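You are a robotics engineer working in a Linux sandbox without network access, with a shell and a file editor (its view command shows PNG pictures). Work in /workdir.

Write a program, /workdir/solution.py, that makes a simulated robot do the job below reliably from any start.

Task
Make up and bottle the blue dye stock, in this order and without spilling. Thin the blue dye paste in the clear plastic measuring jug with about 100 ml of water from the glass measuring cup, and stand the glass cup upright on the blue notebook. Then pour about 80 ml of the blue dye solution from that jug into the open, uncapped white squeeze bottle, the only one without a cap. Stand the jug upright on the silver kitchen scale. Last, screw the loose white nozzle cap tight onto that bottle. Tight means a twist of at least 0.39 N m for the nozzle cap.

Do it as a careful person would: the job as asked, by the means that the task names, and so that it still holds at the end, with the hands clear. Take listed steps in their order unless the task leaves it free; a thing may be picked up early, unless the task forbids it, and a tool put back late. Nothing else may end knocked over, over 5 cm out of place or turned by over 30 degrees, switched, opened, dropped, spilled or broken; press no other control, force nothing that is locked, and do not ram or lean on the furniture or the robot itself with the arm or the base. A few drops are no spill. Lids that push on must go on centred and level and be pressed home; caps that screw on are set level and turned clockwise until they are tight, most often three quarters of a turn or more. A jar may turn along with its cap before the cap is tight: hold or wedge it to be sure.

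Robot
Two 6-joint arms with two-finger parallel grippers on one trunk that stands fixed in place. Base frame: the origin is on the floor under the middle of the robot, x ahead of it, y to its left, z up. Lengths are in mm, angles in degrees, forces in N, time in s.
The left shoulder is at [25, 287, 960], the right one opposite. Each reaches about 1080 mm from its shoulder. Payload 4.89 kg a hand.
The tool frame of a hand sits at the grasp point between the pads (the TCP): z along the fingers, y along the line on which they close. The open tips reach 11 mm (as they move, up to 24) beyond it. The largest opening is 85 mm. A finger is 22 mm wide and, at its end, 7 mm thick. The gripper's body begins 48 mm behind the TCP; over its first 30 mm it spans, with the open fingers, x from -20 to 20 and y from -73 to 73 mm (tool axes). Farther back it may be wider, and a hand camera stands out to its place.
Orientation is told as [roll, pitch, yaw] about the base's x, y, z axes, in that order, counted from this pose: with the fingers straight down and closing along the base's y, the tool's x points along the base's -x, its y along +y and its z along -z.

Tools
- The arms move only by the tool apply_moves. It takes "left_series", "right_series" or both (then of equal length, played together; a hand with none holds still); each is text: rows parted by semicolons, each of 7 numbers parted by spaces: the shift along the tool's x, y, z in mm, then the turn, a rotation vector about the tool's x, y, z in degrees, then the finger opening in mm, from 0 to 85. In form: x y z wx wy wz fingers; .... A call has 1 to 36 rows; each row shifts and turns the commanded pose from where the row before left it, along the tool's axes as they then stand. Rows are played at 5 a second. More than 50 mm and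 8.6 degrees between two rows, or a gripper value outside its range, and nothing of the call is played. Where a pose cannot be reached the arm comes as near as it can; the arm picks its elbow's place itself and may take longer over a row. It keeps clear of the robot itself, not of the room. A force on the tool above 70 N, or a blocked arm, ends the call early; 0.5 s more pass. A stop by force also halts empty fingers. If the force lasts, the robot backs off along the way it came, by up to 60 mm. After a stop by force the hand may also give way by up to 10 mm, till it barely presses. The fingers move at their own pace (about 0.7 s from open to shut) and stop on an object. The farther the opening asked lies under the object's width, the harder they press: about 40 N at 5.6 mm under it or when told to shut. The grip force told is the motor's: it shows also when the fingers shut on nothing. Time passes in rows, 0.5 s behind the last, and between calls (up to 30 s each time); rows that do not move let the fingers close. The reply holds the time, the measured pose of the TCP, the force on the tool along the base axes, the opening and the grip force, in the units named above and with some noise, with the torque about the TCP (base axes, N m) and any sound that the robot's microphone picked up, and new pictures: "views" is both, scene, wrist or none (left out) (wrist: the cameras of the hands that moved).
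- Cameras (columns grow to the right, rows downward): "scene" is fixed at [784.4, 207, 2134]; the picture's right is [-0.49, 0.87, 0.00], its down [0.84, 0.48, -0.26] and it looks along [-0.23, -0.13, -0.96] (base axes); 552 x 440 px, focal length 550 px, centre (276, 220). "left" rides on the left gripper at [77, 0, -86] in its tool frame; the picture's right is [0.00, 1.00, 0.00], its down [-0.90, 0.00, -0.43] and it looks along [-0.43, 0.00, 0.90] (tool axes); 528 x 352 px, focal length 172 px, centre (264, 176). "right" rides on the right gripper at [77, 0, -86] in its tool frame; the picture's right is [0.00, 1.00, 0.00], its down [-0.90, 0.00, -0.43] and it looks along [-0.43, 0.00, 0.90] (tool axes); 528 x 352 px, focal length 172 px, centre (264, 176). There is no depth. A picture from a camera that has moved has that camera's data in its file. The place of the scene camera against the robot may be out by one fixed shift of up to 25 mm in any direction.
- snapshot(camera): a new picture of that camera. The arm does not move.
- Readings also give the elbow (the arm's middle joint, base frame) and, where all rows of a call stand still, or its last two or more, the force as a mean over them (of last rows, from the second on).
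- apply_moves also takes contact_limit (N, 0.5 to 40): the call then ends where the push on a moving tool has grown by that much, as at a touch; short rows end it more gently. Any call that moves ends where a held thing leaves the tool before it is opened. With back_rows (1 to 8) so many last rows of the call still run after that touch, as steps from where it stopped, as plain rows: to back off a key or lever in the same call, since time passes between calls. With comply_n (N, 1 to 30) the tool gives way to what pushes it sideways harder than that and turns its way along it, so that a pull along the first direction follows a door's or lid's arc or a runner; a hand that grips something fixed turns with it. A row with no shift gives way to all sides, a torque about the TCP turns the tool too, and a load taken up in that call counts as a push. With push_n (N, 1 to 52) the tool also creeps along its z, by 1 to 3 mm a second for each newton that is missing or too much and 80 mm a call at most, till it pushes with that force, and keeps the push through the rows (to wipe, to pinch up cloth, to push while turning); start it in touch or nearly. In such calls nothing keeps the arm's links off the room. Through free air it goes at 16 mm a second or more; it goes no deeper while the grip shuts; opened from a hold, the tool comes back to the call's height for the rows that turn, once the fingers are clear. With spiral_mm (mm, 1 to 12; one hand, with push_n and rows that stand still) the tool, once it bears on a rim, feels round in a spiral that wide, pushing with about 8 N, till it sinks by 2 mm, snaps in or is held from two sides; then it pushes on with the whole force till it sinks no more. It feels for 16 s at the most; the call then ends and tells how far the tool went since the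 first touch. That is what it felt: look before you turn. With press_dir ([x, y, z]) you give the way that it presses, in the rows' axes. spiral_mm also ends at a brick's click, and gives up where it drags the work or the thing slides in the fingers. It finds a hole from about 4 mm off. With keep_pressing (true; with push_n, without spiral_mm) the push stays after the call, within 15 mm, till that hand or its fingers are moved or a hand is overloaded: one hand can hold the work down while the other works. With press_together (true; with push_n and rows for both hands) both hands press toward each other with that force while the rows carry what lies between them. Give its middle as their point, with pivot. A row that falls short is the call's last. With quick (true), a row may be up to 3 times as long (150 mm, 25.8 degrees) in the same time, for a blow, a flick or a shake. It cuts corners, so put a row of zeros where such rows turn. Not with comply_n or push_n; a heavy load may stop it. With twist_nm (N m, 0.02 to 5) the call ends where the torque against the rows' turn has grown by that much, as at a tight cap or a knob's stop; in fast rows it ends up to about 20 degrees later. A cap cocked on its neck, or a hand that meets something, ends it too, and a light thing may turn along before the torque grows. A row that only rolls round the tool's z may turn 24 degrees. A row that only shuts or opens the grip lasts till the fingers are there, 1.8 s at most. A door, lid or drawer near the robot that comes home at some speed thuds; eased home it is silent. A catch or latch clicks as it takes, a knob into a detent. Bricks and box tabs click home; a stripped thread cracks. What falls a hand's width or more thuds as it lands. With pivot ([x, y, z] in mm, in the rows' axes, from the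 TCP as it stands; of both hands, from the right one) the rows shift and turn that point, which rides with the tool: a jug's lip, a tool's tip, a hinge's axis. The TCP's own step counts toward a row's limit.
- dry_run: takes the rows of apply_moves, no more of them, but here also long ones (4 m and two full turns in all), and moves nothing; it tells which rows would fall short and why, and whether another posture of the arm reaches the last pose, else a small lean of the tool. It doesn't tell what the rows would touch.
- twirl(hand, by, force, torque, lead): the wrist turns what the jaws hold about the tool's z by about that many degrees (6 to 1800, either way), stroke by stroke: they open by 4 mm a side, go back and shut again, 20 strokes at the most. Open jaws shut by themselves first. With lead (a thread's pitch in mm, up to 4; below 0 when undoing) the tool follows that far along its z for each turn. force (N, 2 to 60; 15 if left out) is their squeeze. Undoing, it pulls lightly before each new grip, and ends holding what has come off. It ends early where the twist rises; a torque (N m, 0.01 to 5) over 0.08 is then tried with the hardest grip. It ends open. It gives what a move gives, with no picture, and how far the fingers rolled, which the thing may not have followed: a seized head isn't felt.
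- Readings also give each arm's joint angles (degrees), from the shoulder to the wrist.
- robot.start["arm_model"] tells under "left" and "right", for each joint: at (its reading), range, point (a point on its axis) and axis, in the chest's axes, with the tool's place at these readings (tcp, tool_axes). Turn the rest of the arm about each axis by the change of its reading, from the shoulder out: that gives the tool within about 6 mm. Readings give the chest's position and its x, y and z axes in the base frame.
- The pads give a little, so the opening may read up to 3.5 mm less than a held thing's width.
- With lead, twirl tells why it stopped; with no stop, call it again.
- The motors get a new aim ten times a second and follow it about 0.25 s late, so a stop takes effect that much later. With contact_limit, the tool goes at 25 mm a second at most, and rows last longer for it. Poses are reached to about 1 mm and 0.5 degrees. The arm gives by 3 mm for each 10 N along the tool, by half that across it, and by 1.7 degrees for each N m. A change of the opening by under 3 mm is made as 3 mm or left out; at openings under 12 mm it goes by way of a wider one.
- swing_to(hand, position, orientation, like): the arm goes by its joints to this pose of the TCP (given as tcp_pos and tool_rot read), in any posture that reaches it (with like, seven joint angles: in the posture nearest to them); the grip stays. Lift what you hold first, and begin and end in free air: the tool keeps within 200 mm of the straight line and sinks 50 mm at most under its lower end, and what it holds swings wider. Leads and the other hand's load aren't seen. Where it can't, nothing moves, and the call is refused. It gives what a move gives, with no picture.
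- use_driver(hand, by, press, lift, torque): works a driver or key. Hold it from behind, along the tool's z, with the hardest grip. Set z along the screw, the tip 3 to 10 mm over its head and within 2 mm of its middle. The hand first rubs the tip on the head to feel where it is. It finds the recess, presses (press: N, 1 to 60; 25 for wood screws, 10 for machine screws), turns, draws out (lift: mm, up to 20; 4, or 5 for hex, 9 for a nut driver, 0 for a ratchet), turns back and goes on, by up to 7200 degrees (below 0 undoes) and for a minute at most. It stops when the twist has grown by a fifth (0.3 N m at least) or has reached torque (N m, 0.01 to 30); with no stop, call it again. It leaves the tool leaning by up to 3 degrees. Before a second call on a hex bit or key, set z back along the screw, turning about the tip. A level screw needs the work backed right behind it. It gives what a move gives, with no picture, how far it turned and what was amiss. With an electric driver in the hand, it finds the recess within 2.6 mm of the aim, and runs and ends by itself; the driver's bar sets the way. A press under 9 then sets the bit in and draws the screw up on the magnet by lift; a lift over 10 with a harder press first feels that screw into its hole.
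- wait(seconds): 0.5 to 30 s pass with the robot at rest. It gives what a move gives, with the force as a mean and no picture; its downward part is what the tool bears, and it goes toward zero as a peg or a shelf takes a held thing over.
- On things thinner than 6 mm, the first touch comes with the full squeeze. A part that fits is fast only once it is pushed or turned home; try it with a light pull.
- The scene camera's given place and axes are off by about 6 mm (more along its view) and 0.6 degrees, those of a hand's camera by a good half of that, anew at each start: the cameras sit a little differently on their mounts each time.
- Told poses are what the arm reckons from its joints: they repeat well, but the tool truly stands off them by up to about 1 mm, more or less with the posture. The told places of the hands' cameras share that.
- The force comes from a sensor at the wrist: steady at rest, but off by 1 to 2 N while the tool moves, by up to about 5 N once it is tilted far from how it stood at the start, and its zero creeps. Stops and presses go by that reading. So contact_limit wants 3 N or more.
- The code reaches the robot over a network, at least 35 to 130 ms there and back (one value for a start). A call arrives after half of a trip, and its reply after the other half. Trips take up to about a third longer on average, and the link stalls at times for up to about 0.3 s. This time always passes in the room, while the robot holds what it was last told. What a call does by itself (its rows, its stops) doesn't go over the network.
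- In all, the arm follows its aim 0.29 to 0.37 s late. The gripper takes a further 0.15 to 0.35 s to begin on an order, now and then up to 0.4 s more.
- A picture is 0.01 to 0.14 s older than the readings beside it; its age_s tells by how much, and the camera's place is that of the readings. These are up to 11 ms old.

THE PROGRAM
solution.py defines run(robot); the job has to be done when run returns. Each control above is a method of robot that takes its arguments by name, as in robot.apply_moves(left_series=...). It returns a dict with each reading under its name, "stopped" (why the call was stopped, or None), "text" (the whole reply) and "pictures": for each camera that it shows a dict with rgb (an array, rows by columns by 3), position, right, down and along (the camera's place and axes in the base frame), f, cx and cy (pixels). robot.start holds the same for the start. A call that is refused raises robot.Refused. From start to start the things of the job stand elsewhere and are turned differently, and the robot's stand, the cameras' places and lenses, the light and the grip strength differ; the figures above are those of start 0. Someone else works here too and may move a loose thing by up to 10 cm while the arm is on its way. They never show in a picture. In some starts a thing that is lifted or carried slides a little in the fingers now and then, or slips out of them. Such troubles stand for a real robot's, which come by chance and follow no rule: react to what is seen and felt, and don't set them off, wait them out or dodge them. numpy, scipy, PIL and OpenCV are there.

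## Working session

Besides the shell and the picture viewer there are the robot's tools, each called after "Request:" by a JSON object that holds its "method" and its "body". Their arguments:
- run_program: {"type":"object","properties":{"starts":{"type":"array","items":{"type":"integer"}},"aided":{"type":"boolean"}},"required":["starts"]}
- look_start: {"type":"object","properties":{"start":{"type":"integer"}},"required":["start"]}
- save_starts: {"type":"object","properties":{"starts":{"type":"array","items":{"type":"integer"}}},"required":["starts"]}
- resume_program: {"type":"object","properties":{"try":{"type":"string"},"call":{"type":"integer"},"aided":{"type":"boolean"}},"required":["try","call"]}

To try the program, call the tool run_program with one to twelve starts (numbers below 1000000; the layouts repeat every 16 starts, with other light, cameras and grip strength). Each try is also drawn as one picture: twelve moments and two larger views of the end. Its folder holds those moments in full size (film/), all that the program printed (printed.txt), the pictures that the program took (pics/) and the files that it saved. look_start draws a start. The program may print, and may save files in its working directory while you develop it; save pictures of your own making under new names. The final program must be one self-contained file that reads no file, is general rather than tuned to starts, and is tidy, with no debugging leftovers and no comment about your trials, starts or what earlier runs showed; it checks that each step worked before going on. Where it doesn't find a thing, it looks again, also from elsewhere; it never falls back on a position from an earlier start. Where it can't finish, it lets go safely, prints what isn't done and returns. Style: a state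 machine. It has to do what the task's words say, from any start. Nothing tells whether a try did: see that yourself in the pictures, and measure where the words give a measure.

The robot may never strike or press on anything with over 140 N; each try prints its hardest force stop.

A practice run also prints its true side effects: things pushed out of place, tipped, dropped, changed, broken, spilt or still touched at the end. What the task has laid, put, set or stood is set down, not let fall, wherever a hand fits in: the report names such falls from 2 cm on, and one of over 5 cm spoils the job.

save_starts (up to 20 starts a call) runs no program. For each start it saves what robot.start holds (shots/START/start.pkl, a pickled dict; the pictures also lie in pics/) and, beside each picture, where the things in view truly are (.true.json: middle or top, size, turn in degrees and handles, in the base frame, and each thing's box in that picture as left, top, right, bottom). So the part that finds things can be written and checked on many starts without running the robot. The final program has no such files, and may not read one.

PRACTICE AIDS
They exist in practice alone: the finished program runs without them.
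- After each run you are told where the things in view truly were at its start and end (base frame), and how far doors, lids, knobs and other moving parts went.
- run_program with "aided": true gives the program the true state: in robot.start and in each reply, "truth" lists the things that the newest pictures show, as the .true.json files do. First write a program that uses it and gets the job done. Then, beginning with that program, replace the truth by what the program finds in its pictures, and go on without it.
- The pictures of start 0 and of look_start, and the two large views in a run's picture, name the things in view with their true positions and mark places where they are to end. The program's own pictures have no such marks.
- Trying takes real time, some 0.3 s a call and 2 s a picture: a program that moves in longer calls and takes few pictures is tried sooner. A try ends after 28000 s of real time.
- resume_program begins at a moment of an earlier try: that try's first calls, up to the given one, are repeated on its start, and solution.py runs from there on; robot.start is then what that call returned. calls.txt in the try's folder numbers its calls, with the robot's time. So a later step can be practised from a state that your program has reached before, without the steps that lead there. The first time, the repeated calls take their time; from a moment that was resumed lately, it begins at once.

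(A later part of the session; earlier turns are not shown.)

View /workdir/dev/a.png

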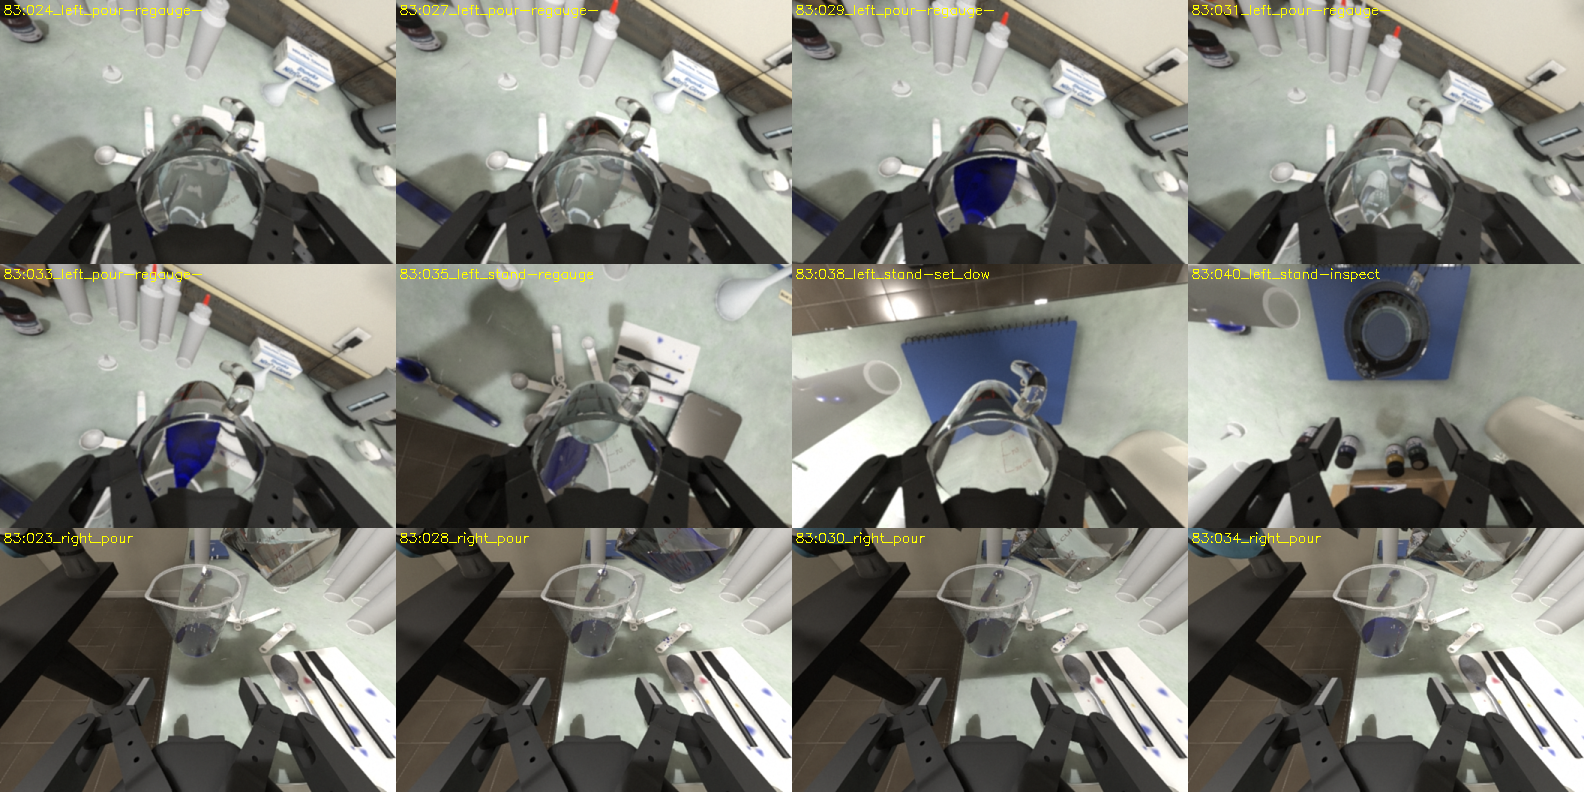

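```bash
cd /workdir; wc -l src/*.py; cat src/a_core.py
```

```text
  512 src/a_core.py
  324 src/b_vision.py
  703 src/c_task.py
 1539 total
"""Thin the blue dye paste, bottle 80 ml of it and cap the bottle.

Lengths are in mm, angles in degrees, volumes in ml.  A pose is a 4 x 4 matrix in the base frame.
The frame of a vessel lies in the middle of its bottom, with z up its axis and x toward its spout.
"""
import copy
import itertools
import math
from collections import Counter, namedtuple
from dataclasses import dataclass
from typing import Callable

import cv2
import numpy as np
from numpy.linalg import inv, norm
from scipy import ndimage
from scipy.spatial.transform import Rotation

COUNTER = 900.0         # height of the work top
CLUTTER = 62.0          # low things that are not looked for stay under this height
TALL = 260.0            # the height of things that may stand around the work area
FREE_AHEAD = 350.0      # nothing stands nearer to the robot than this
WATER_ML = 100.0
DYE_ML = 80.0
PASTE_ML = 25.0
CAP_TORQUE = 0.55       # N m, with a margin over the 0.39 that counts as tight
HANDS = ("left", "right")


class Trouble(Exception):
    """A step did not work out."""


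class Dropped(Trouble):
    """The thing in the hand has left it."""


# ---------------------------------------------------------------- geometry

def vec(*values):
    return np.array(values, float)


def heading(angle):
    return vec(math.cos(math.radians(angle)), math.sin(math.radians(angle)), 0)


def pose_of(position=(0, 0, 0), rotation=np.eye(3)):
    pose = np.eye(4)
    pose[:3, :3], pose[:3, 3] = rotation, position
    return pose


def shift(x, y, z):
    return pose_of((x, y, z))


def turn(axis, angle):
    return pose_of(rotation=Rotation.from_euler(axis, angle, degrees=True).as_matrix())


def nudge(step):
    """The pose for a shift (first three numbers) and a rotation vector (last three)."""
    return pose_of(step[:3], Rotation.from_rotvec(step[3:6], degrees=True).as_matrix())


def step_between(a, b):
    """The shift and rotation vector that lead from pose a to pose b, in the axes of a."""
    delta = inv(a) @ b
    return np.r_[delta[:3, 3], Rotation.from_matrix(delta[:3, :3]).as_rotvec(degrees=True)]


def standing(x, y, yaw=0.0, z=COUNTER):
    return shift(x, y, z) @ turn("z", yaw)


def raised(pose, by):
    return shift(0, 0, by) @ pose


def place(pose, points):
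    return np.asarray(points, float) @ pose[:3, :3].T + pose[:3, 3]


def yaw_of(pose):
    return math.degrees(math.atan2(pose[1, 0], pose[0, 0]))


def tilt_of(pose):
    return math.degrees(math.acos(min(1.0, pose[2, 2])))


def wrap(angle):
    return (angle + 180.0) % 360.0 - 180.0


def apart(a, b):
    """Level distance between two poses."""
    return norm(a[:2, 3] - b[:2, 3])


def ring(radius, z, angles):
    a = np.radians(angles)
    return np.column_stack(np.broadcast_arrays(radius * np.cos(a), radius * np.sin(a), z))


def blend(a, b, fractions):
    """Poses on the straight line from a to b.  The turn about the vertical is kept apart from the
    rest of the rotation, so that a thing that is upright at both ends stays upright in between."""
    t = np.asarray(fractions, float)[:, None]
    quat = Rotation.from_matrix(b[:3, :3] @ a[:3, :3].T).as_quat()
    twist = wrap(2 * math.degrees(math.atan2(quat[2], quat[3])))
    swing = Rotation.from_matrix((turn("z", -twist) @ b)[:3, :3] @ a[:3, :3].T).as_rotvec()
    spin = Rotation.from_rotvec(t * vec(0, 0, twist), degrees=True) * Rotation.from_rotvec(t * swing)
    poses = np.tile(np.eye(4), (len(t), 1, 1))
    poses[:, :3, :3] = spin.as_matrix() @ a[:3, :3]
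    poses[:, :3, 3] = a[:3, 3] + t * (b[:3, 3] - a[:3, 3])
    return poses


def line(a, b):
    """A path of closely spaced poses from a to b."""
    step = step_between(a, b)
    return blend(a, b, np.linspace(0, 1, 2 + int(max(norm(step[:3]) / 12, norm(step[3:]) / 5))))


DOWN = turn("y", 180)   # fingers straight down, closing along y


# ---------------------------------------------------------------- the arms

SHOULDER = vec(60, 420, 960)    # on the first joint's axis of the left arm; the right one is its mirror image
UPPER_ARM, FOREARM, WRIST_OFFSET, WRIST_LINK, TOOL_LENGTH = 425.0, 392.0, 134.0, 100.0, 242.0
JOINT_RANGE = np.array([[-100, 100], [-60, 105], [9, 158], [-60, 267], [14, 166], [-171, 171]], float)
UP = vec(0, 0, 1)


def posture(hand, poses):
    """Joint angles (NaN where out of reach) and centres of spheres along the arm, for tool poses."""
    side = vec(1, 1 if hand == "left" else -1, 1)
    x, z, tcp = (poses[:, :3, k] * side for k in (0, 2, 3))
    wrist = tcp - TOOL_LENGTH * z - SHOULDER
    with np.errstate(invalid="ignore"):
        pan = np.arctan2(wrist[:, 1], wrist[:, 0]) + np.arcsin(WRIST_OFFSET / np.hypot(*wrist[:, :2].T))
        out = np.column_stack([np.cos(pan), np.sin(pan), 0 * pan])
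        across = np.cross(UP, out)
        pitch = np.arctan2(-(z * out).sum(1), -z[:, 2])
        link = np.cos(pitch)[:, None] * out - np.sin(pitch)[:, None] * UP
        end = wrist + WRIST_OFFSET * across - WRIST_LINK * link
        reach, height = (end * out).sum(1), end[:, 2]
        bend = np.arccos((reach ** 2 + height ** 2 - UPPER_ARM ** 2 - FOREARM ** 2) / (2 * UPPER_ARM * FOREARM))
        lift = np.arctan2(reach, height) - np.arctan2(FOREARM * np.sin(bend), UPPER_ARM + FOREARM * np.cos(bend))
        joints = np.degrees(np.column_stack([
            -pan, lift, bend, lift + bend - pitch, np.arccos(-(z * across).sum(1)),
            np.arctan2((x * np.cross(z, link)).sum(1), -(x * link).sum(1))]))
    elbow = UPPER_ARM * (np.sin(lift)[:, None] * out + np.cos(lift)[:, None] * UP)
    centres = [elbow + t * (end - elbow) for t in np.linspace(0, 1, 7)]
    centres += [end - d * across for d in (70, 140)] + [wrist - 50 * link]
    centres += [t * elbow - 138 * across for t in (0.5, 0.75, 1.0)]
    return joints, (np.stack(centres, 1) + SHOULDER) * side


ARM_RADII = vec(70, 55, 50, 50, 50, 50, 55, 52, 55, 50, 65, 65, 75)     # the first seven make the forearm


def slack(joints):
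    """Per pose, how many degrees the tightest joint is from its limit; negative where out of reach."""
    room = np.minimum(joints - JOINT_RANGE[:, 0], JOINT_RANGE[:, 1] - joints).min(1)
    return np.nan_to_num(room, nan=-99.0)


def fingertip(opening):
    """How far the fingertips reach beyond the TCP."""
    return 24.0 - 13.0 * (opening / 85.0) ** 2.4


def hand_spheres(opening):
    """The gripper with its camera as spheres (x, y, z, radius) in the tool frame."""
    tip, half, share = fingertip(opening), opening / 2, opening / 85.0
    knuckle, crank = vec(half + 21, tip - 53), vec(50 + 7 * share, -65 - 22 * share)
    spheres = [(82, 0, -97, 25), (52, 0, -115, 16), (0, 0, -105, 39), (0, 0, -135, 40), (0, 0, -170, 44),
               (0, 0, -205, 46), (0, 0, -245, 54)]
    for x, y in itertools.product((-1, 1), repeat=2):
        spheres += [(4 * x, y * (half + 7), tip - back, 8) for back in (8, 20, 32)]
        spheres += [(8 * x, y * r, z, 13) for r, z in (knuckle, (knuckle + crank) / 2, crank)]
        spheres += [(8 * x, 18 * y, -70, 24), (-40, 11 * y, 9 * x - 101, 18)]
    return np.array(spheres, float)


# ---------------------------------------------------------------- the things

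# outside: height, radii of rim and foot, reach and height of the spout's lip, reach of the handle;
# inside: height of the floor, radius at height 0, its growth with height, reach of the edge that pours
Vessel = namedtuple("Vessel", "height rim foot lip lip_height handle floor bore taper weir")
CUP = Vessel(86.0, 39.5, 32.0, 47.5, 85.0, 66.0, 5.0, 29.0, 0.085, 39.0)
JUG = Vessel(112.0, 55.5, 40.0, 65.3, 109.0, 91.0, 2.0, 38.3, 0.122, 62.0)
BOTTLE_RADIUS, BOTTLE_SHOULDER, BOTTLE_HEIGHT, NECK_RADIUS = 25.5, 140.0, 161.0, 17.0
CAPPED_HEIGHT = 188.0
CAP_RADIUS, CAP_SKIRT, CAP_HEIGHT = 19.0, 12.0, 34.0
CAP_PITCH, CAP_SUNK = 3.2, 9.0      # of the thread; how far the skirt reaches down the neck when half screwed on
NOTEBOOK_HEIGHT, SCALE_HEIGHT = 13.0, 18.0


def filled(vessel, level):
    """The volume in an upright vessel up to a level."""
    low, high = (vessel.bore + vessel.taper * z for z in (vessel.floor, level))
    return math.pi * (high ** 3 - low ** 3) / (3000 * vessel.taper)


def holds(vessel, tilt):
    """The most that stays in a vessel that is tilted toward its spout."""
    z, lean = np.arange(vessel.floor + 0.5, vessel.height), math.radians(tilt)
    radius = vessel.bore + vessel.taper * z
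    shore = np.clip((vessel.weir - ((vessel.height - z) * math.cos(lean) + 2.5) / math.sin(lean)) / radius, -1, 1)
    return (radius ** 2 * (np.arccos(shore) - shore * np.sqrt(1 - shore ** 2))).sum() / 1000


def vessel_spheres(vessel):
    """The wall, spout and handle of a vessel as small spheres in its own frame."""
    size, parts = 6.0, []
    for t in np.linspace(0, 1, 7):
        radius = vessel.foot + t * (vessel.rim - vessel.foot) - size + 1
        z = size - 1 + t * (vessel.height - 2 * size + 2)
        parts.append(ring(radius, z, np.arange(0, 360, 20)))
        parts.append([(radius + t * (vessel.lip - vessel.rim - 2), 0, z), (size - vessel.handle, 0, max(z, 30))])
    centres = np.vstack(parts)
    return np.column_stack([centres, np.full(len(centres), size)])


CAP_SPHERES = np.array([(*p, 7.0) for p in ring(CAP_RADIUS - 6, 6, np.arange(0, 360, 45))])


def post(centre, radius, top):
    """An upright cylinder that stands on the counter: x, y, radius, height of its top."""
    return centre[0], centre[1], radius, top


def vessel_posts(vessel, pose):
    top = pose[2, 3] + vessel.height
    handle, spout = place(pose, [(15 - vessel.handle, 0, 0), (vessel.lip - 14, 0, 0)])
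    return [post(pose[:3, 3], vessel.rim, top), post(handle, 17, top), post(spout, 15, top)]


def bottle_posts(pose, height=BOTTLE_HEIGHT):
    return [post(pose[:3, 3], BOTTLE_RADIUS, COUNTER + BOTTLE_SHOULDER + 3),
            post(pose[:3, 3], CAP_RADIUS, COUNTER + height)]


def gap_to_posts(centres, radii, posts):
    """Per pose, the least distance of spheres (centres: poses x spheres x 3) from posts."""
    gap, (x, y, z) = np.full(centres.shape[:2], np.inf, "f"), np.moveaxis(centres, 2, 0).astype("f", order="C")
    for post_x, post_y, radius, top in np.float32(posts):
        level, above = np.sqrt((x - post_x) ** 2 + (y - post_y) ** 2) - radius, z - top
        outside = np.sqrt(np.maximum(level, 0) ** 2 + np.maximum(above, 0) ** 2)
        gap = np.minimum(gap, outside + np.minimum(np.maximum(level, above), 0))
    return np.minimum((gap - radii).min(1), 500)


def gap_to_spheres(centres, radii, others):
    """Per pose, the least distance of spheres from other spheres (rows of x, y, z, radius)."""
    gap, (x, y, z) = np.full(centres.shape[:2], np.inf, "f"), np.moveaxis(centres, 2, 0).astype("f", order="C")
    low, high = centres.min((0, 1)) - 150, centres.max((0, 1)) + 150
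    others = np.float32(others[((others[:, :3].T + others[:, 3]).T > low).all(1) & ((others[:, :3].T - others[:, 3]).T < high).all(1)])
    for group in np.array_split(others, 1 + len(others) * gap.size // 100000):
        a, b, c, radius = group.T[..., None, None]
        gap = np.minimum(gap, (np.sqrt((x - a) ** 2 + (y - b) ** 2 + (z - c) ** 2) - radius).min(0, initial=500))
    return (gap - radii).min(1)


# ---------------------------------------------------------------- moving

BRISK, CARRY, GENTLE = (45.0, 8.0), (18.0, 4.5), (8.0, 2.5)     # mm and degrees a row
# grasp: the tool's pose in the thing's frame; width: of the thing there; opening: of the fingers around it
Load = namedtuple("Load", "name spheres grasp width opening")


def segment(a, b):
    return np.linspace(a, b, 2 + int(norm(b - a) / 12))


def find_way(start, goal, free, tries=300):
    """The corners of a way from start to goal, or None.  Two trees grow toward each other
    from the ends; free tells how many points at the beginning of a segment can be passed."""
    def passable(a, b):
        return free(segment(a, b)) == len(segment(a, b))

    def straightened(corners):
        points = np.vstack([segment(a, b)[:-1:2] for a, b in zip(corners, corners[1:])] + [corners[-1]])
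        kept = [0]
        while kept[-1] < len(points) - 1:
            later = range(len(points) - 1, kept[-1] + 1, -1)
            kept.append(next((i for i in later if passable(points[kept[-1]], points[i])), kept[-1] + 1))
        return list(points[kept])

    if passable(start, goal):
        return [start, goal]
    random, trees = np.random.default_rng(0), ([[start]], [[goal]])
    for attempt in range(tries):
        aim = start + random.choice([0, 0.25, 0.5, 0.75, 1]) * (goal - start)
        aim, branches = aim + random.normal(0, random.choice([40, 90, 160]), len(aim)), [None, None]
        for side in (attempt % 2, 1 - attempt % 2):
            branch = min(trees[side], key=lambda branch: norm(branch[-1] - aim))
            points = segment(branch[-1], aim)
            count = free(points)
            if count == len(points) or count > 2:
                branch = branch + [points[-1 if count == len(points) else count - 2]]
                trees[side].append(branch)
            branches[side], aim = branch, branch[-1]
        if count == len(points):
            return straightened(straightened(branches[0] + branches[1][-2::-1])[::-1])[::-1]
    return None


class Arm:
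    """One arm: its readings, what it holds, and motion that keeps clear of the known things."""

    def __init__(self, cell, hand):
        self.cell, self.hand = cell, hand
        self.order = 85.0       # the opening asked of the fingers
        self.spread = None      # the opening with which the fingers came in around a thing, while they are there
        self.load = None
        self.misses = []        # tool poses at which something has gone wrong

    def reading(self, name):
        return np.array(self.cell.readings[f"{self.hand}_{name}"], float)

    @property
    def pose(self):
        rotation = Rotation.from_euler("xyz", self.reading("tool_rot"), degrees=True).as_matrix()
        return pose_of(self.reading("tcp_pos"), rotation) @ DOWN

    @property
    def opening(self):
        return float(np.clip(self.reading("grip_width"), 0, 85))

    @property
    def joints(self):
        return np.delete(self.reading("joint angles"), 2)

    @property
    def other(self):
        return next(arm for arm in self.cell.arms.values() if arm is not self)

    @property
    def held_pose(self):
        return self.pose @ inv(self.load.grasp)

    def body(self, poses, opening=None, load=None):
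        """Centres and radii of the spheres of hand, load and arm at tool poses."""
        load = load or self.load
        spheres = hand_spheres(opening or (load.width if load else self.opening))
        if load:
            spheres = np.vstack([spheres, np.c_[place(inv(load.grasp), load.spheres[:, :3]), load.spheres[:, 3]]])
        links = np.nan_to_num(posture(self.hand, poses)[1], nan=5000.0)
        centres = spheres[:, :3] @ poses[:, :3, :3].transpose(0, 2, 1) + poses[:, None, :3, 3]
        return np.concatenate([centres, links], 1), np.r_[spheres[:, 3], ARM_RADII]

    def spheres(self, poses=None, load=None):
        """The room that the arm takes up now, or along some poses, as rows of x, y, z, radius."""
        centres, radii = self.body(self.pose[None] if poses is None else poses, load=load)
        return np.column_stack([centres.reshape(-1, 3), np.tile(radii, len(centres))])

    def gaps(self, poses, opening=None, load=None, ignore=(), floor=COUNTER + CLUTTER, avoid=None):
        """Per pose, four clearances: from things, from a floor level, from the other arm (or from the
        spheres in avoid), and between the hand and its own forearm.  The arms get a wider berth."""
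        centres, radii = self.body(poses, opening, load)
        avoid = self.other.spheres() if avoid is None else avoid
        lowest = np.where(centres[..., 0] + radii > FREE_AHEAD, centres[..., 2] - radii, 2000.0).min(1)
        hand = len(radii) - len(ARM_RADII)
        own = np.min([norm(centres[:, :hand] - centres[:, [k]], axis=2) - radii[:hand] - radii[k]
                      for k in range(hand, hand + 7, 2)], axis=(0, 2))
        return np.column_stack([gap_to_posts(centres, radii, self.cell.obstacles(ignore)), lowest - floor + 20,
                                gap_to_spheres(centres, radii, avoid) - 10, own - 14])

    def strain(self, poses, **clearance):
        """Per pose, a cost for being near the joints' limits, things or earlier misses; infinite if impossible."""
        joints = posture(self.hand, poses)[0]
        room, gap = slack(joints), np.full(len(poses), -1.0)
        if (room > 1).any():
            gap[room > 1] = self.gaps(poses[room > 1], **clearance).min(1)
        cost = 2 * np.maximum(0, 18 - room) + np.maximum(0, 35 - gap) + 6 * np.maximum(0, 12 - gap)
        cost += np.fmax(0, 42 - joints[:, 2])       # a nearly straight elbow leaves little reach in hand
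        for miss in self.misses:
            turned = Rotation.from_matrix(miss[:3, :3].T @ poses[:, :3, :3]).magnitude()
            cost += 50 * np.maximum(0, 1 - turned - norm(poses[:, :3, 3] - miss[:3, 3], axis=1) / 100)
        return np.where(gap > 2, cost, np.inf)

    def effort(self, poses):
        """Per pose, a cost for the joints' way there."""
        return np.nan_to_num(np.abs(posture(self.hand, poses)[0] - self.joints)).sum(1) / 20

    def play(self, rows, **options):
        """Play rows of shifts and turns; returns why the call was stopped, or None."""
        series = "; ".join(" ".join(f"{v:.3f}" for v in (*row, self.order)) for row in rows)
        stopped = self.cell.call("apply_moves", **{f"{self.hand}_series": series}, **options)["stopped"]
        if self.load and ("left the tool" in (stopped or "") or self.opening < self.load.width - 6):
            name, pose, self.load = self.load.name, self.held_pose, None
            self.cell.things[name] = standing(*pose[:2, 3], yaw_of(pose))
            raise Dropped(f"the {name} slipped out of the {self.hand} hand")
        return stopped

    def follow(self, path, speed=BRISK, touch=None):
        """Go along a path with a soft start and stop.  With touch (N) the move may end at a contact,
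        and the result tells whether it did."""
        path = np.concatenate([self.pose[None], path])
        self.cell.last_aim = self, path[-1]
        turns = Rotation.from_matrix(path[:-1, :3, :3].transpose(0, 2, 1) @ path[1:, :3, :3]).magnitude()
        lengths = np.maximum(norm(np.diff(path[:, :3, 3], axis=0), axis=1) / speed[0], np.degrees(turns) / speed[1])
        along = np.r_[0, np.cumsum(lengths + 1e-6)]
        ends = np.linspace(0, along[-1], 1 + math.ceil(along[-1] / 32))
        for begin, end in zip(ends, ends[1:]):
            count = math.ceil(end - begin) + (3 if end - begin > 1 else 1)
            ramp = np.minimum(1, (np.minimum(np.arange(count), np.arange(count)[::-1]) + 1) / 3)
            index = np.interp(begin + (end - begin) * np.cumsum(ramp) / ramp.sum(), along, np.arange(len(path)))
            whole = np.minimum(index.astype(int), len(path) - 2)
            poses = [self.pose] + [blend(path[i], path[i + 1], [t])[0] for i, t in zip(whole, index - whole)]
            rows = np.array([step_between(a, b) for a, b in zip(poses, poses[1:])])
            rows /= np.maximum(1, np.maximum(norm(rows[:, :3], axis=1) / 49.5, norm(rows[:, 3:], axis=1) / 8.5))[:, None]
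            stopped = self.play(rows, **({"contact_limit": touch} if touch else {}))
            if stopped and touch:
                return True
            if stopped:
                raise Trouble(f"the {self.hand} arm was stopped: {stopped}")
            if norm(self.pose[:3, 3] - poses[-1][:3, 3]) > 20:
                raise Trouble(f"the {self.hand} arm fell short of its path")
        return False

    def move(self, goal, speed=BRISK, touch=None):
        return self.follow(line(self.pose, goal)[1:], speed, touch)

    def settle(self, goal, tolerance=0.6):
        """Take out what is left of the distance to a goal."""
        for _ in range(2):
            step = step_between(self.pose, goal)
            if norm(step[:3]) < tolerance and norm(step[3:]) < tolerance / 2:
                break
            self.move(goal, GENTLE)

    def roll_to(self, angle):
        """Turn the last joint alone; a higher angle leaves more room for turning clockwise."""
        by = (self.joints[5] if self.hand == "left" else -self.joints[5]) - angle
        self.follow(np.array([self.pose @ turn("z", a) for a in np.linspace(0, by, 30)[1:]]))

    def grip(self, opening):
        self.order = opening
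        self.play(np.zeros((3, 6)))

    def let_go(self):
        """Open the fingers and draw them out the way they came in, as far as the arm's reach allows."""
        if self.load:
            self.cell.things[self.load.name], self.load = self.held_pose, None
        self.grip(self.spread)
        self.spread = None
        way = line(self.pose, self.pose @ shift(0, 0, -70))
        self.follow(way[np.cumprod(slack(posture(self.hand, way)[0]) > 1) > 0], CARRY)

    def plan(self, goal, **clearance):
        """The straight legs of a way to a goal with room to spare, or None.  Near its ends the way
        may be as close to things as the ends themselves are.  It is sought among points of five
        numbers: the position, an extra turn about the vertical, and the share of the turn to the goal."""
        ends = np.array([self.pose, goal])
        room, end_gaps = slack(posture(self.hand, ends)[0]), self.gaps(ends, **clearance)
        if room[1] <= 0 or end_gaps[1].min() < 0:
            return None
        scale = vec(1, 1, 1, 2.4, 2.4 * norm(step_between(*ends)[3:]) + 1)

        def poses_at(points):
            points = points / scale
            poses = blend(*ends, points[:, 4].clip(0, 1))
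            poses[:, :3, :3] = Rotation.from_rotvec(points[:, 3:4] * UP, degrees=True).as_matrix() @ poses[:, :3, :3]
            poses[:, :3, 3] = points[:, :3]
            return poses

        def free(points):
            poses = poses_at(points)
            joints = posture(self.hand, poses)[0]
            distance = norm(poses[:, None, :3, 3] - ends[:, :3, 3], axis=2)
            smooth = np.abs(np.diff(joints, axis=0, prepend=joints[:1])).max(1) < 30
            count = np.cumprod(smooth & (slack(joints) > np.minimum(4, (room - 1.5 + 0.03 * distance).min(1)))).sum()
            wanted = np.minimum(margin, (end_gaps - 1.5 + margin / 150 * distance[:count, :, None]).min(1))
            return count and np.cumprod((self.gaps(poses[:count], **clearance) >= wanted).all(1)).sum()

        def roll_on_way_to(point):
            return np.nansum(np.abs(np.diff(posture(self.hand, poses_at(segment(first, point)))[0][:, 5])))

        first = vec(*ends[0, :3, 3], 0, 0)
        last = min((vec(*goal[:3, 3], extra, 1) * scale for extra in (0, 360, -360)), key=roll_on_way_to)
        for margin in (22.0, 9.0):
            corners = find_way(first, last, free)
            if corners:
                return [poses_at(segment(a, b)) for a, b in zip(corners, corners[1:])]
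        return None

    def travel(self, goals, **clearance):
        """Go to the first of some goals to which a clear way is found, and return it."""
        for goal in goals:
            self.cell.last_aim = self, goal
            legs = self.plan(goal, **clearance)
            if legs:
                for leg in legs:
                    self.follow(leg[1:], CARRY if self.load else BRISK)
                return goal
        raise Trouble(f"no clear way for the {self.hand} arm")

    def park(self):
        """Withdraw the hand to the robot's side of the counter."""
        side = 1 if self.hand == "left" else -1
        rests = [standing(x, side * y, z=z) @ DOWN for x, y, z in ((360, 400, 1200), (400, 300, 1260))]
        if min(apart(self.pose, rest) for rest in rests) > 10:
            self.travel(rests)
        if self.order < 85 and not self.load:
            self.grip(85)
```

```bash
cd /workdir; sed -n 1,420p src/c_task.py
```

```text
# ---------------------------------------------------------------- the work cell

POSTS = {
    "cup": lambda pose: vessel_posts(CUP, pose),
    "jug": lambda pose: vessel_posts(JUG, pose),
    "bottle": bottle_posts,
    "cap": lambda pose: [post(pose[:3, 3], CAP_RADIUS, pose[2, 3] + CAP_HEIGHT)],
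    "notebook": lambda pose: [],
    "scale": lambda pose: [],
}
TOPS = {"notebook": NOTEBOOK_HEIGHT, "scale": SCALE_HEIGHT, "jug": JUG.height, "cup": CUP.height,
        "bottle": BOTTLE_HEIGHT, "cap": CAP_HEIGHT}
RESTS = {"notebook": (75, 104), "scale": (91, 84)}      # half the sizes of the tops on which things can stand
WORK_AREA = (730, 50, COUNTER), (260, 640)              # its middle, and how far it reaches along x and y
CUP_SPHERES, JUG_SPHERES = vessel_spheres(CUP), vessel_spheres(JUG)
SCREENS = {"cup": CUP_SPHERES, "jug": np.array([[0, 0, 10, JUG.foot]]), "cap": CAP_SPHERES}    # what blocks the view
NOTHING = np.array([[0.0, 0.0, -1e4, 0.0]])             # a sphere that is in nobody's way
# Overviews for the left hand (the right one mirrors them): x, y, height, yaw and lean of the tool.
OVERVIEWS = ([(660, 420, 1260, 0, 6), (700, 400, 1240, -90, 8), (740, 120, 1230, 0, -4)],
             [(560, 520, 1230, 0, 0), (780, 220, 1210, -45, 0), (620, 140, 1230, 0, 20)])


def viewpoints(target, sights, distances, leans=(0, 20), rolls=range(0, 360, 30)):
    """Tool poses from which the hand's camera has a target in the free part of its picture, along
    sights (heading and dip).  The later a distance or lean stands in its list, the higher its cost."""
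    poses, costs = [], []
    for sight, (i, distance), (j, lean) in itertools.product(sights, enumerate(distances), enumerate(leans)):
        aim = shift(*target) @ turn("z", sight[0]) @ turn("y", 90 + sight[1]) @ shift(0, 0, -distance)
        mount = turn("y", lean) @ shift(*-CAMERA)
        poses += [aim @ turn("z", roll) @ mount for roll in rolls]
        costs += [25.0 * i + 8.0 * j] * len(rolls)
    return np.array(poses), np.array(costs)


def spots_on(centre, load):
    """Tool poses that stand a load upright on a point, turned every way."""
    return np.array([shift(*centre) @ turn("z", yaw) @ load.grasp for yaw in range(0, 360, 15)])


def cheapest(choices, costs, what):
    """The possible choices, the cheapest first."""
    ranked = [choices[i] for i in np.argsort(costs) if np.isfinite(costs[i])]
    if not ranked:
        raise Trouble(f"no way to {what}")
    return ranked


class Cell:
    """The robot, and what it knows of the things around it."""

    def __init__(self, robot):
        self.robot, self.readings = robot, dict(robot.start)
        self.arms = {hand: Arm(self, hand) for hand in HANDS}
        self.last_aim = None    # the arm that was sent somewhere last, and the pose
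        self.mounts = dict.fromkeys(HANDS, NOMINAL_MOUNT)
        self.finger_views = {hand: [] for hand in HANDS}
        self.things = {}        # the poses of the things of the job that are found and not in a hand
        self.origins = {}       # where each thing was picked up
        self.capped = []        # the poses of the other bottles
        self.doubts = {}        # for a thing, the last pose that a second look did not bear out
        self.mirages = []       # names and poses of things that were not found on a closer look

    def call(self, method, **arguments):
        try:
            reply = getattr(self.robot, method)(**arguments)
        except self.robot.Refused as refusal:
            raise Trouble(f"{method} was refused: {refusal}") from None
        self.readings.update(reply)
        return reply

    def holder(self, name):
        return next((arm for arm in self.arms.values() if arm.load and arm.load.name == name), None)

    def top_of(self, name):
        return place(self.things[name], (0, 0, TOPS[name]))

    def posts(self, ignore=()):
        groups = [POSTS[name](pose) for name, pose in self.things.items() if name not in ignore]
        return sum(groups + [bottle_posts(pose, CAPPED_HEIGHT) for pose in self.capped], [])

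    def obstacles(self, ignore=()):
        """The known things, and wide posts for whatever may stand behind and beside those of the job."""
        known = [pose[:2, 3] for pose in (*self.things.values(), *self.origins.values())]
        if not known:
            return self.posts(ignore)
        right, (back, left) = np.min(known, 0)[1] - 110, np.max(known, 0) + 110
        back, top = max(back, min((pose[0, 3] for pose in self.capped), default=0)), COUNTER + TALL
        return self.posts(ignore) + [post((back + 3000, 0), 3000, top), post((back - 100, max(left, 560) + 200), 200, top),
                                     post((back - 100, min(right, -560) - 200), 200, top)]

    # -- seeing

    def picture(self, arm):
        """A new picture of a hand's camera.  The first ones with open fingers tell how the camera sits."""
        picture, views = Picture(self.call("snapshot", camera=arm.hand)["pictures"][arm.hand]), self.finger_views[arm.hand]
        if arm.opening > 84 and len(views) < 8:
            views.append(picture)
            self.mounts[arm.hand] = true_mount(views)
        picture.pose = arm.pose @ self.mounts[arm.hand]
        return picture

    def view(self, arm, depth):
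        """A new picture in which the parts of the robot up to a depth are blanked out."""
        picture = self.picture(arm)
        spheres = np.vstack([each.spheres(load=each.load and each.load._replace(spheres=SCREENS[each.load.name]))
                             for each in self.arms.values()])
        picture.hide(spheres[norm(spheres[:, :3] - picture.eye, axis=1) < depth])
        return picture

    def overview(self, arm, views):
        """Pictures of the counter from high above it."""
        side, shots = 1 if arm.hand == "left" else -1, []
        for x, y, z, yaw, lean in views:
            arm.travel([standing(x, side * y, side * yaw, z) @ turn("y", lean) @ DOWN], floor=COUNTER + TALL - 20)
            shots.append((self.view(arm, 300), arm.pose))
        arm.park()
        for picture, tool in shots:
            picture.pose = tool @ self.mounts[arm.hand]
        return [picture for picture, _ in shots]

    def search(self, name, pictures, spots, belief=None):
        """The pose at which pictures show a thing standing near one of some spots, or None."""
        spots[:, 2] = COUNTER
        for rest in set(RESTS) & set(self.things) - {name}:
            spots[(np.abs(place(inv(self.things[rest]), spots)[:, :2]) < RESTS[rest]).all(1), 2] += TOPS[rest]
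        if name not in RESTS:
            spots = spots[gap_to_posts(spots[:, None], 10, self.posts((name, "cap"))) > 0]
        found = sightings(pictures, LOOKS[name], spots, 4 if belief is None else 2, belief)
        found = [(score - 0.15 * sum(kind == name and apart(pose, mirage) < 30 for kind, mirage in self.mirages), pose)
                 for score, pose in found if score > LOOKS[name].least]
        return max(found, key=lambda sighting: sighting[0])[1] if found else None

    def survey(self, views):
        """Look over the counter for the things that are not found yet, and for those to keep clear of."""
        pictures = [picture for arm in self.arms.values() for picture in self.overview(arm, views)]
        self.capped += [pose for pose in capped_bottles(pictures) if all(apart(pose, other) > 25 for other in self.capped)]
        for name in TOPS:
            pose = self.things[name] if name in self.things else self.search(name, pictures, grid(*WORK_AREA, LOOKS[name].step + 2))
            if pose is not None:
                self.things[name] = pose

    def spot(self, name, arm, reach=130.0):
        """The pose at which a hand's camera sees a thing near where it is believed to be, or None."""
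        belief, depth = self.things[name], norm(place(arm.pose, CAMERA) - self.top_of(name)) + 40
        return self.search(name, [self.view(arm, depth)], grid(belief[:3, 3], (reach, reach), LOOKS[name].step), belief)

    def confirm(self, name, arm, tolerance, turned=180):
        """Check that a thing is still where it was, within a distance and an angle, and correct its place
        across the line of sight.  A place that has been doubted once and found again is not doubted anew."""
        belief, pose = self.things[name], self.spot(name, arm)
        if pose is not None:
            across = np.cross(UP, belief[:3, 3] - place(arm.pose, CAMERA))
            aside = (pose - belief)[:3, 3] @ across * across / (across @ across + 1e-6)
            if max(norm(aside), apart(pose, belief) / 3) < tolerance and abs(wrap(yaw_of(pose) - yaw_of(belief))) <= turned:
                self.things[name] = shift(*aside) @ belief
                return
        if name not in self.doubts or apart(belief, self.doubts[name]) > 5:
            self.doubts[name], self.things[name] = belief, belief if pose is None else pose
            raise Trouble(f"the {name} is not where it was seen")

    def inspect(self, name, arm):
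        """Find out exactly where a thing stands, from close above it; where it does not show, look from higher up."""
        close, far = (130, 165, 200, 240, 290), (280, 240, 200)
        distances = close
        for _ in range(5):
            poses, costs = viewpoints(self.top_of(name), [(0, 90)], distances)
            costs += arm.strain(poses, floor=COUNTER + CAPPED_HEIGHT - 60) + arm.effort(poses)
            arm.travel(cheapest(poses, costs, f"look at the {name}")[:8])
            belief, pose = self.things[name], self.spot(name, arm, 130 if distances is close else 200)
            if pose is None and distances is far:
                break
            self.things[name] = belief if pose is None else pose
            if pose is not None and distances is close and apart(pose, belief) < 20:
                return pose
            distances = far if pose is None else close
        self.mirages.append((name, self.things.pop(name)))
        raise Trouble(f"the {name} is not found")

    def scout(self, name, arm):
        """Carry the load upright to where the hand's camera sees a thing past it, and check that it is there."""
        centre, picture = self.top_of(name), self.view(arm, 250)
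        poses = np.concatenate([spots_on(centre + reach * heading(angle) + height * UP, arm.load)
                                for angle in range(0, 360, 45) for reach, height in ((90, 140), (160, 90), (230, 150))])
        outline = place(self.things[name], np.vstack([curve.points for curve in LOOKS[name].curves]))
        hidden = np.isnan(picture.values("bright", np.array([place(arm.pose @ inv(pose), outline) for pose in poses])))
        costs = 200 * hidden.mean(1) + norm(poses[:, :3, 3] - centre, axis=1) / 10 + arm.strain(poses) + arm.effort(poses)
        arm.travel(cheapest(poses, costs, f"look at the {name}")[:8])
        self.confirm(name, arm, 10)

    def regauge(self, arm):
        """See how the load lies in the hand now."""
        grasp, _ = slipped(self.picture(arm), arm.load.name, arm.pose, arm.load.grasp)
        arm.load = arm.load._replace(grasp=grasp)


# ---------------------------------------------------------------- ways to hold things

def grasp_along(point, yaw, dip, roll=0.0):
    """The tool at a point, its fingers along a heading and dipped; with no roll, the camera is below."""
    return shift(*point) @ turn("z", yaw) @ turn("y", 90 + dip) @ turn("z", roll)


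def cap_grasp(yaw, lean):
    """Fingers around the cap's skirt, their tips just clear of what the cap stands on."""
    height = fingertip(2 * CAP_RADIUS) * math.cos(math.radians(lean)) + 11 * math.sin(math.radians(abs(lean))) + 1.5
    return standing(0, 0, yaw, CAP_SKIRT / 2) @ turn("y", lean) @ shift(0, 0, height - CAP_SKIRT / 2) @ DOWN


STRAP = shift(-88.5, 0, 76) @ turn("y", 2.8)      # on the upright part of the jug's handle
# For each thing its loads, each with a cost.  The cup is held by its wall from above, the jug by
# its handle from above or from the side.
LOADS = {
    "cup": [(abs(skew) * 0.8, Load("cup", CUP_SPHERES, standing(0, 0, side + skew, 68) @ DOWN, 78.5, 85))
            for skew in range(-48, 49, 12) for side in (0, 180)],
    "jug": [(abs(lean), Load("jug", JUG_SPHERES, standing(-79, 0, 180, 100) @ turn("y", lean) @ DOWN, 22.8, 50))
            for lean in (0, -10, 10, -20, 20)]
    + [(80 + abs(dip - 25), Load("jug", JUG_SPHERES, STRAP @ grasp_along((0, 0, 0), side, dip, 180) @ shift(0, 0, -14), 6.0, 22))
       for dip in (12, 25, 38) for side in (90, -90)],
    "cap": [(3 * abs(lean), Load("cap", CAP_SPHERES, cap_grasp(yaw, lean), 2 * CAP_RADIUS, 58))
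            for lean in (0, 8, -8, 15, -15, 22, -22) for yaw in range(0, 360, 15)],
}
UPRIGHT_CAP = LOADS["cap"][0][1]
APPROACH = 45.0     # the fingers come in on a thing from so far back


# ---------------------------------------------------------------- pouring

@dataclass
class Pour:
    """One pouring step, and the account of how much has run over."""
    source: str
    vessel: Vessel
    target: str
    volume: float
    mouth: float        # the height of the lip's path, in the target's frame
    back: float         # how far the lip stays before the middle of the target's mouth
    edge: float         # the radius of that mouth
    tilts: tuple        # from a tilt at which nothing runs yet to one that empties the vessel
    content: Callable   # reads the volume in the target from a picture
    sight: tuple        # from where to watch: the height looked at, dips and distances
    base: float         # what the target holds at first
    stock: float        # about what the source holds at first,
    doubt: float        # and by how much that may be off
    poured: float = 0.0
    left: float = 0.0   # in the source, as far as its tilt tells
    outset: tuple = ()  # as the vessel begins to tilt: the target's reading and the volume poured
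    readings: tuple = ()    # since then: pairs of the volume seen to have run, and the tilt

    def pose(self, target, angle, tilt):
        """The vessel as it pours along a heading, its lip as low as the near edge of the mouth allows."""
        vessel = self.vessel
        lean = min(math.radians(tilt) + math.atan2(vessel.lip - vessel.foot, vessel.height), math.pi / 2)
        lip = place(target, (0, 0, self.mouth + (self.edge - self.back) / math.tan(lean))) - self.back * heading(angle)
        return shift(*lip) @ turn("z", angle) @ turn("y", tilt) @ shift(-vessel.lip, 0, -vessel.lip_height)

    def stages(self, target, angle):
        """The vessel as it waits above the mouth, and then at ever larger tilts."""
        return np.array([raised(self.pose(target, angle, self.tilts[0] - 3), 20)]
                        + [self.pose(target, angle, tilt) for tilt in self.tilts])

    def yield_at(self, tilt):
        """ml for each degree of tilt."""
        return max(1.5, (holds(self.vessel, tilt - 1) - holds(self.vessel, tilt + 3)) / 4)

    def next_tilt(self, tilt):
        """A tilt that lets a part of the missing volume run out."""
        drain = max(holds(self.vessel, tilt) - self.left - 20, 0) + np.clip(0.7 * (self.volume - self.poured), 3, 22)
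        return min(tilt + min(drain / self.yield_at(tilt), 8), self.tilts[-1])

    def begin(self, seen):
        """Open the account with a reading of the target from the present point of view."""
        expected = self.base + self.poured
        self.outset = seen if abs(seen - expected) < 18 else expected, self.poured
        self.left, self.readings = self.stock - self.poured, ()

    def account(self, seen, tilt):
        """Enter a reading of the target, and tell whether it agrees with the others.  The vessel's shape
        gives what it keeps at each tilt; what it held is fitted to the readings.  The later ones count
        more; a single odd one does not count, but repeated ones overrule all else."""
        zero, poured = self.outset
        if seen > 0 or self.poured < 10:
            self.readings += ((seen - zero, tilt),)
        odds = np.linspace(-2.5, 2.5, 301)
        stocks, cost = self.stock - poured + self.doubt * odds, 1.4 * odds ** 2 / (odds ** 2 + 0.8)
        for age, (gain, then) in enumerate(reversed(self.readings)):
            miss = (np.maximum(0, stocks - holds(self.vessel, then)) - gain) ** 2
            cost += 0.65 ** age * miss / (miss + 100)
        gain = max(0.0, stocks[cost.argmin()] - holds(self.vessel, tilt))
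        self.poured, self.left = poured + gain, stocks[cost.argmin()] - gain
        return abs(seen - zero - gain) < 7


# ---------------------------------------------------------------- the job

Step = namedtuple("Step", "words thing state pour rest")


class Job:
    """The state machine.  Each state does one step, checks it, and returns the next state."""

    def __init__(self, robot):
        self.cell = Cell(robot)
        self.things, self.arms = self.cell.things, list(self.cell.arms.values())
        self.water = Pour("cup", CUP, "jug", WATER_ML, mouth=JUG.height + 15, back=25, edge=JUG.lip + 4,
                          tilts=(22, 42, 62, 82), content=jug_content, sight=(45, (40, 33, 57), (220, 270, 320)),
                          base=PASTE_ML, stock=160, doubt=70)
        self.dye = Pour("jug", JUG, "bottle", DYE_ML, mouth=BOTTLE_HEIGHT + 6, back=6, edge=NECK_RADIUS,
                        tilts=(48, 58, 68, 77), content=bottle_content, sight=(95, (15, 25, 35), (230, 280, 330)),
                        base=0, stock=PASTE_ML + WATER_ML, doubt=50)
        self.steps = [
            Step("thin the paste with water", "cup", self.pour, self.water, "notebook"),
            Step("stand the glass cup on the notebook", "cup", self.stand, None, "notebook"),
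            Step("pour the dye into the bottle", "jug", self.pour, self.dye, "scale"),
            Step("stand the jug on the scale", "jug", self.stand, None, "scale"),
            Step("screw the cap tight onto the bottle", "cap", self.seat_cap, None, "bottle")]
        self.failures = Counter()       # by the number of steps that were left
        self.overviews = itertools.cycle(OVERVIEWS)
        self.turner = None              # while the cap is on the bottle: the arm that has set it there
        self.turned = 0.0               # and how far it has turned it

    def run(self):
        state = self.choose
        while state:
            try:
                state = state()
            except Trouble as trouble:
                print(f"{state.__name__}: {trouble}")
                arm, aim = self.cell.last_aim
                arm.misses.append(aim)
                self.failures[len(self.steps)] += 1
                state = self.recover if self.failures[len(self.steps)] < 8 else self.give_up

    # -- weighing the options

    def pour_costs(self, arm, load, pour):
        """Headings, and for each the cost of pouring that way."""
        angles, target = np.arange(-180, 180, 10), self.things[pour.target]
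        poses = np.concatenate([pour.stages(target, angle) for angle in angles]) @ load.grasp
        costs = arm.strain(poses, load=load, ignore=(load.name, pour.target), avoid=NOTHING)
        gaps = gap_to_posts(*arm.body(poses, load=load), POSTS[pour.target](target))
        costs += np.where(gaps > 3, 8 * np.maximum(0, 16 - gaps), np.inf)
        joints = np.nan_to_num(posture(arm.hand, poses)[0]).reshape(len(angles), -1, 6)
        smooth = np.abs(np.diff(joints, axis=1)).max((1, 2)) < 60
        return angles, np.where(smooth, costs.reshape(len(angles), -1).max(1), np.inf)

    def spot_costs(self, arm, load, centre, rest):
        """Tool poses that set a load down on a point, and the cost of each."""
        spots = spots_on(centre, load)
        room = dict(load=load, opening=load.opening, ignore=(load.name, rest), floor=COUNTER - 15, avoid=NOTHING)
        ways = (spots, raised(spots, 45), spots @ shift(0, 0, -70))
        return spots, np.max([arm.strain(way, **room) for way in ways], axis=0)

    def load_cost(self, arm, load, step):
        """The cost of taking a thing in a certain way and doing with it what is left to do."""
        grasp = self.things[load.name] @ load.grasp
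        way = np.array([grasp, grasp @ shift(0, 0, -APPROACH), raised(grasp, CLUTTER)])
        cost = arm.strain(way, opening=load.opening, ignore=(load.name,), floor=COUNTER - 25, avoid=NOTHING).max()
        if not np.isfinite(cost):
            return cost
        cost += arm.effort(way[:1])[0] / 2
        resting = self.spot_costs(arm, load, self.cell.top_of(step.rest), step.rest)[1].min()
        if step.pour:   # a hand that can pour but does not reach the resting place leaves that to the other
            return cost + self.pour_costs(arm, load, step.pour)[1].min() + min(resting, 120)
        return cost + resting

    def can_turn(self, arm, bottle):
        """Whether an arm reaches far enough to stand upright over a bottle's cap."""
        poses = spots_on(place(bottle, (0, 0, BOTTLE_HEIGHT)), UPRIGHT_CAP)
        return (slack(posture(arm.hand, poses)[0]) > 3).any()

    # -- handling

    def take(self, arm, load):
        """Move in on a thing, grip it and lift it clear of the low things around it."""
        name = load.name
        if arm.order != load.opening:
            arm.grip(load.opening)
        arm.travel([self.things[name] @ load.grasp @ shift(0, 0, -APPROACH)], floor=COUNTER + 10)
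        self.cell.confirm(name, arm, 5, turned=12)
        goal = self.things[name] @ load.grasp
        if arm.gaps(line(arm.pose, goal), ignore=(name,), floor=COUNTER - 25).min() < 1:
            raise Trouble(f"no room for the fingers at the {name}")
        arm.settle(goal @ shift(0, 0, -APPROACH))
        arm.spread = load.opening
        if arm.move(goal, GENTLE, touch=4):
            raise Trouble(f"the fingers met something on the way to the {name}")
        arm.grip(0)
        if abs(arm.opening - load.width) > 4:
            raise Trouble(f"the fingers did not close on the {name}")
        arm.load = load._replace(width=arm.opening)
        self.cell.origins[name] = self.things.pop(name)
        arm.move(raised(goal, CLUTTER + 5), GENTLE)
        self.cell.regauge(arm)

    def carry(self, arm, centre, rest):
        """Bring the load upright above a point, turned as it suits the arm."""
        spots, costs = self.spot_costs(arm, arm.load, centre, rest)
        spots = cheapest(spots, costs + arm.effort(spots), f"set the {arm.load.name} down")
        arm.travel([raised(spot, CLUTTER + 5) for spot in spots[:10]])

    def set_down(self, arm, centre):
        """Lower the load on a point until it stands, and let go."""
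        name, yaw = arm.load.name, yaw_of(arm.held_pose)
        for height in (30, 12):
            arm.move(raised(shift(*centre) @ turn("z", yaw) @ arm.load.grasp, height), GENTLE)
            self.cell.regauge(arm)
        goal = shift(*centre) @ turn("z", yaw) @ arm.load.grasp
        if not (arm.move(raised(goal, 8), (3, 1.5), touch=4) or arm.move(raised(goal, -10), (2, 1), touch=4)):
            arm.move(raised(goal, CLUTTER), GENTLE)
            raise Trouble(f"the {name} does not come to stand")
        arm.let_go()
        self.things[name] = standing(*self.things[name][:2, 3], yaw, centre[2])

    def put_back(self, arm):
        centre = self.cell.origins[arm.load.name][:3, 3]
        self.carry(arm, centre, None)
        self.set_down(arm, centre)
```

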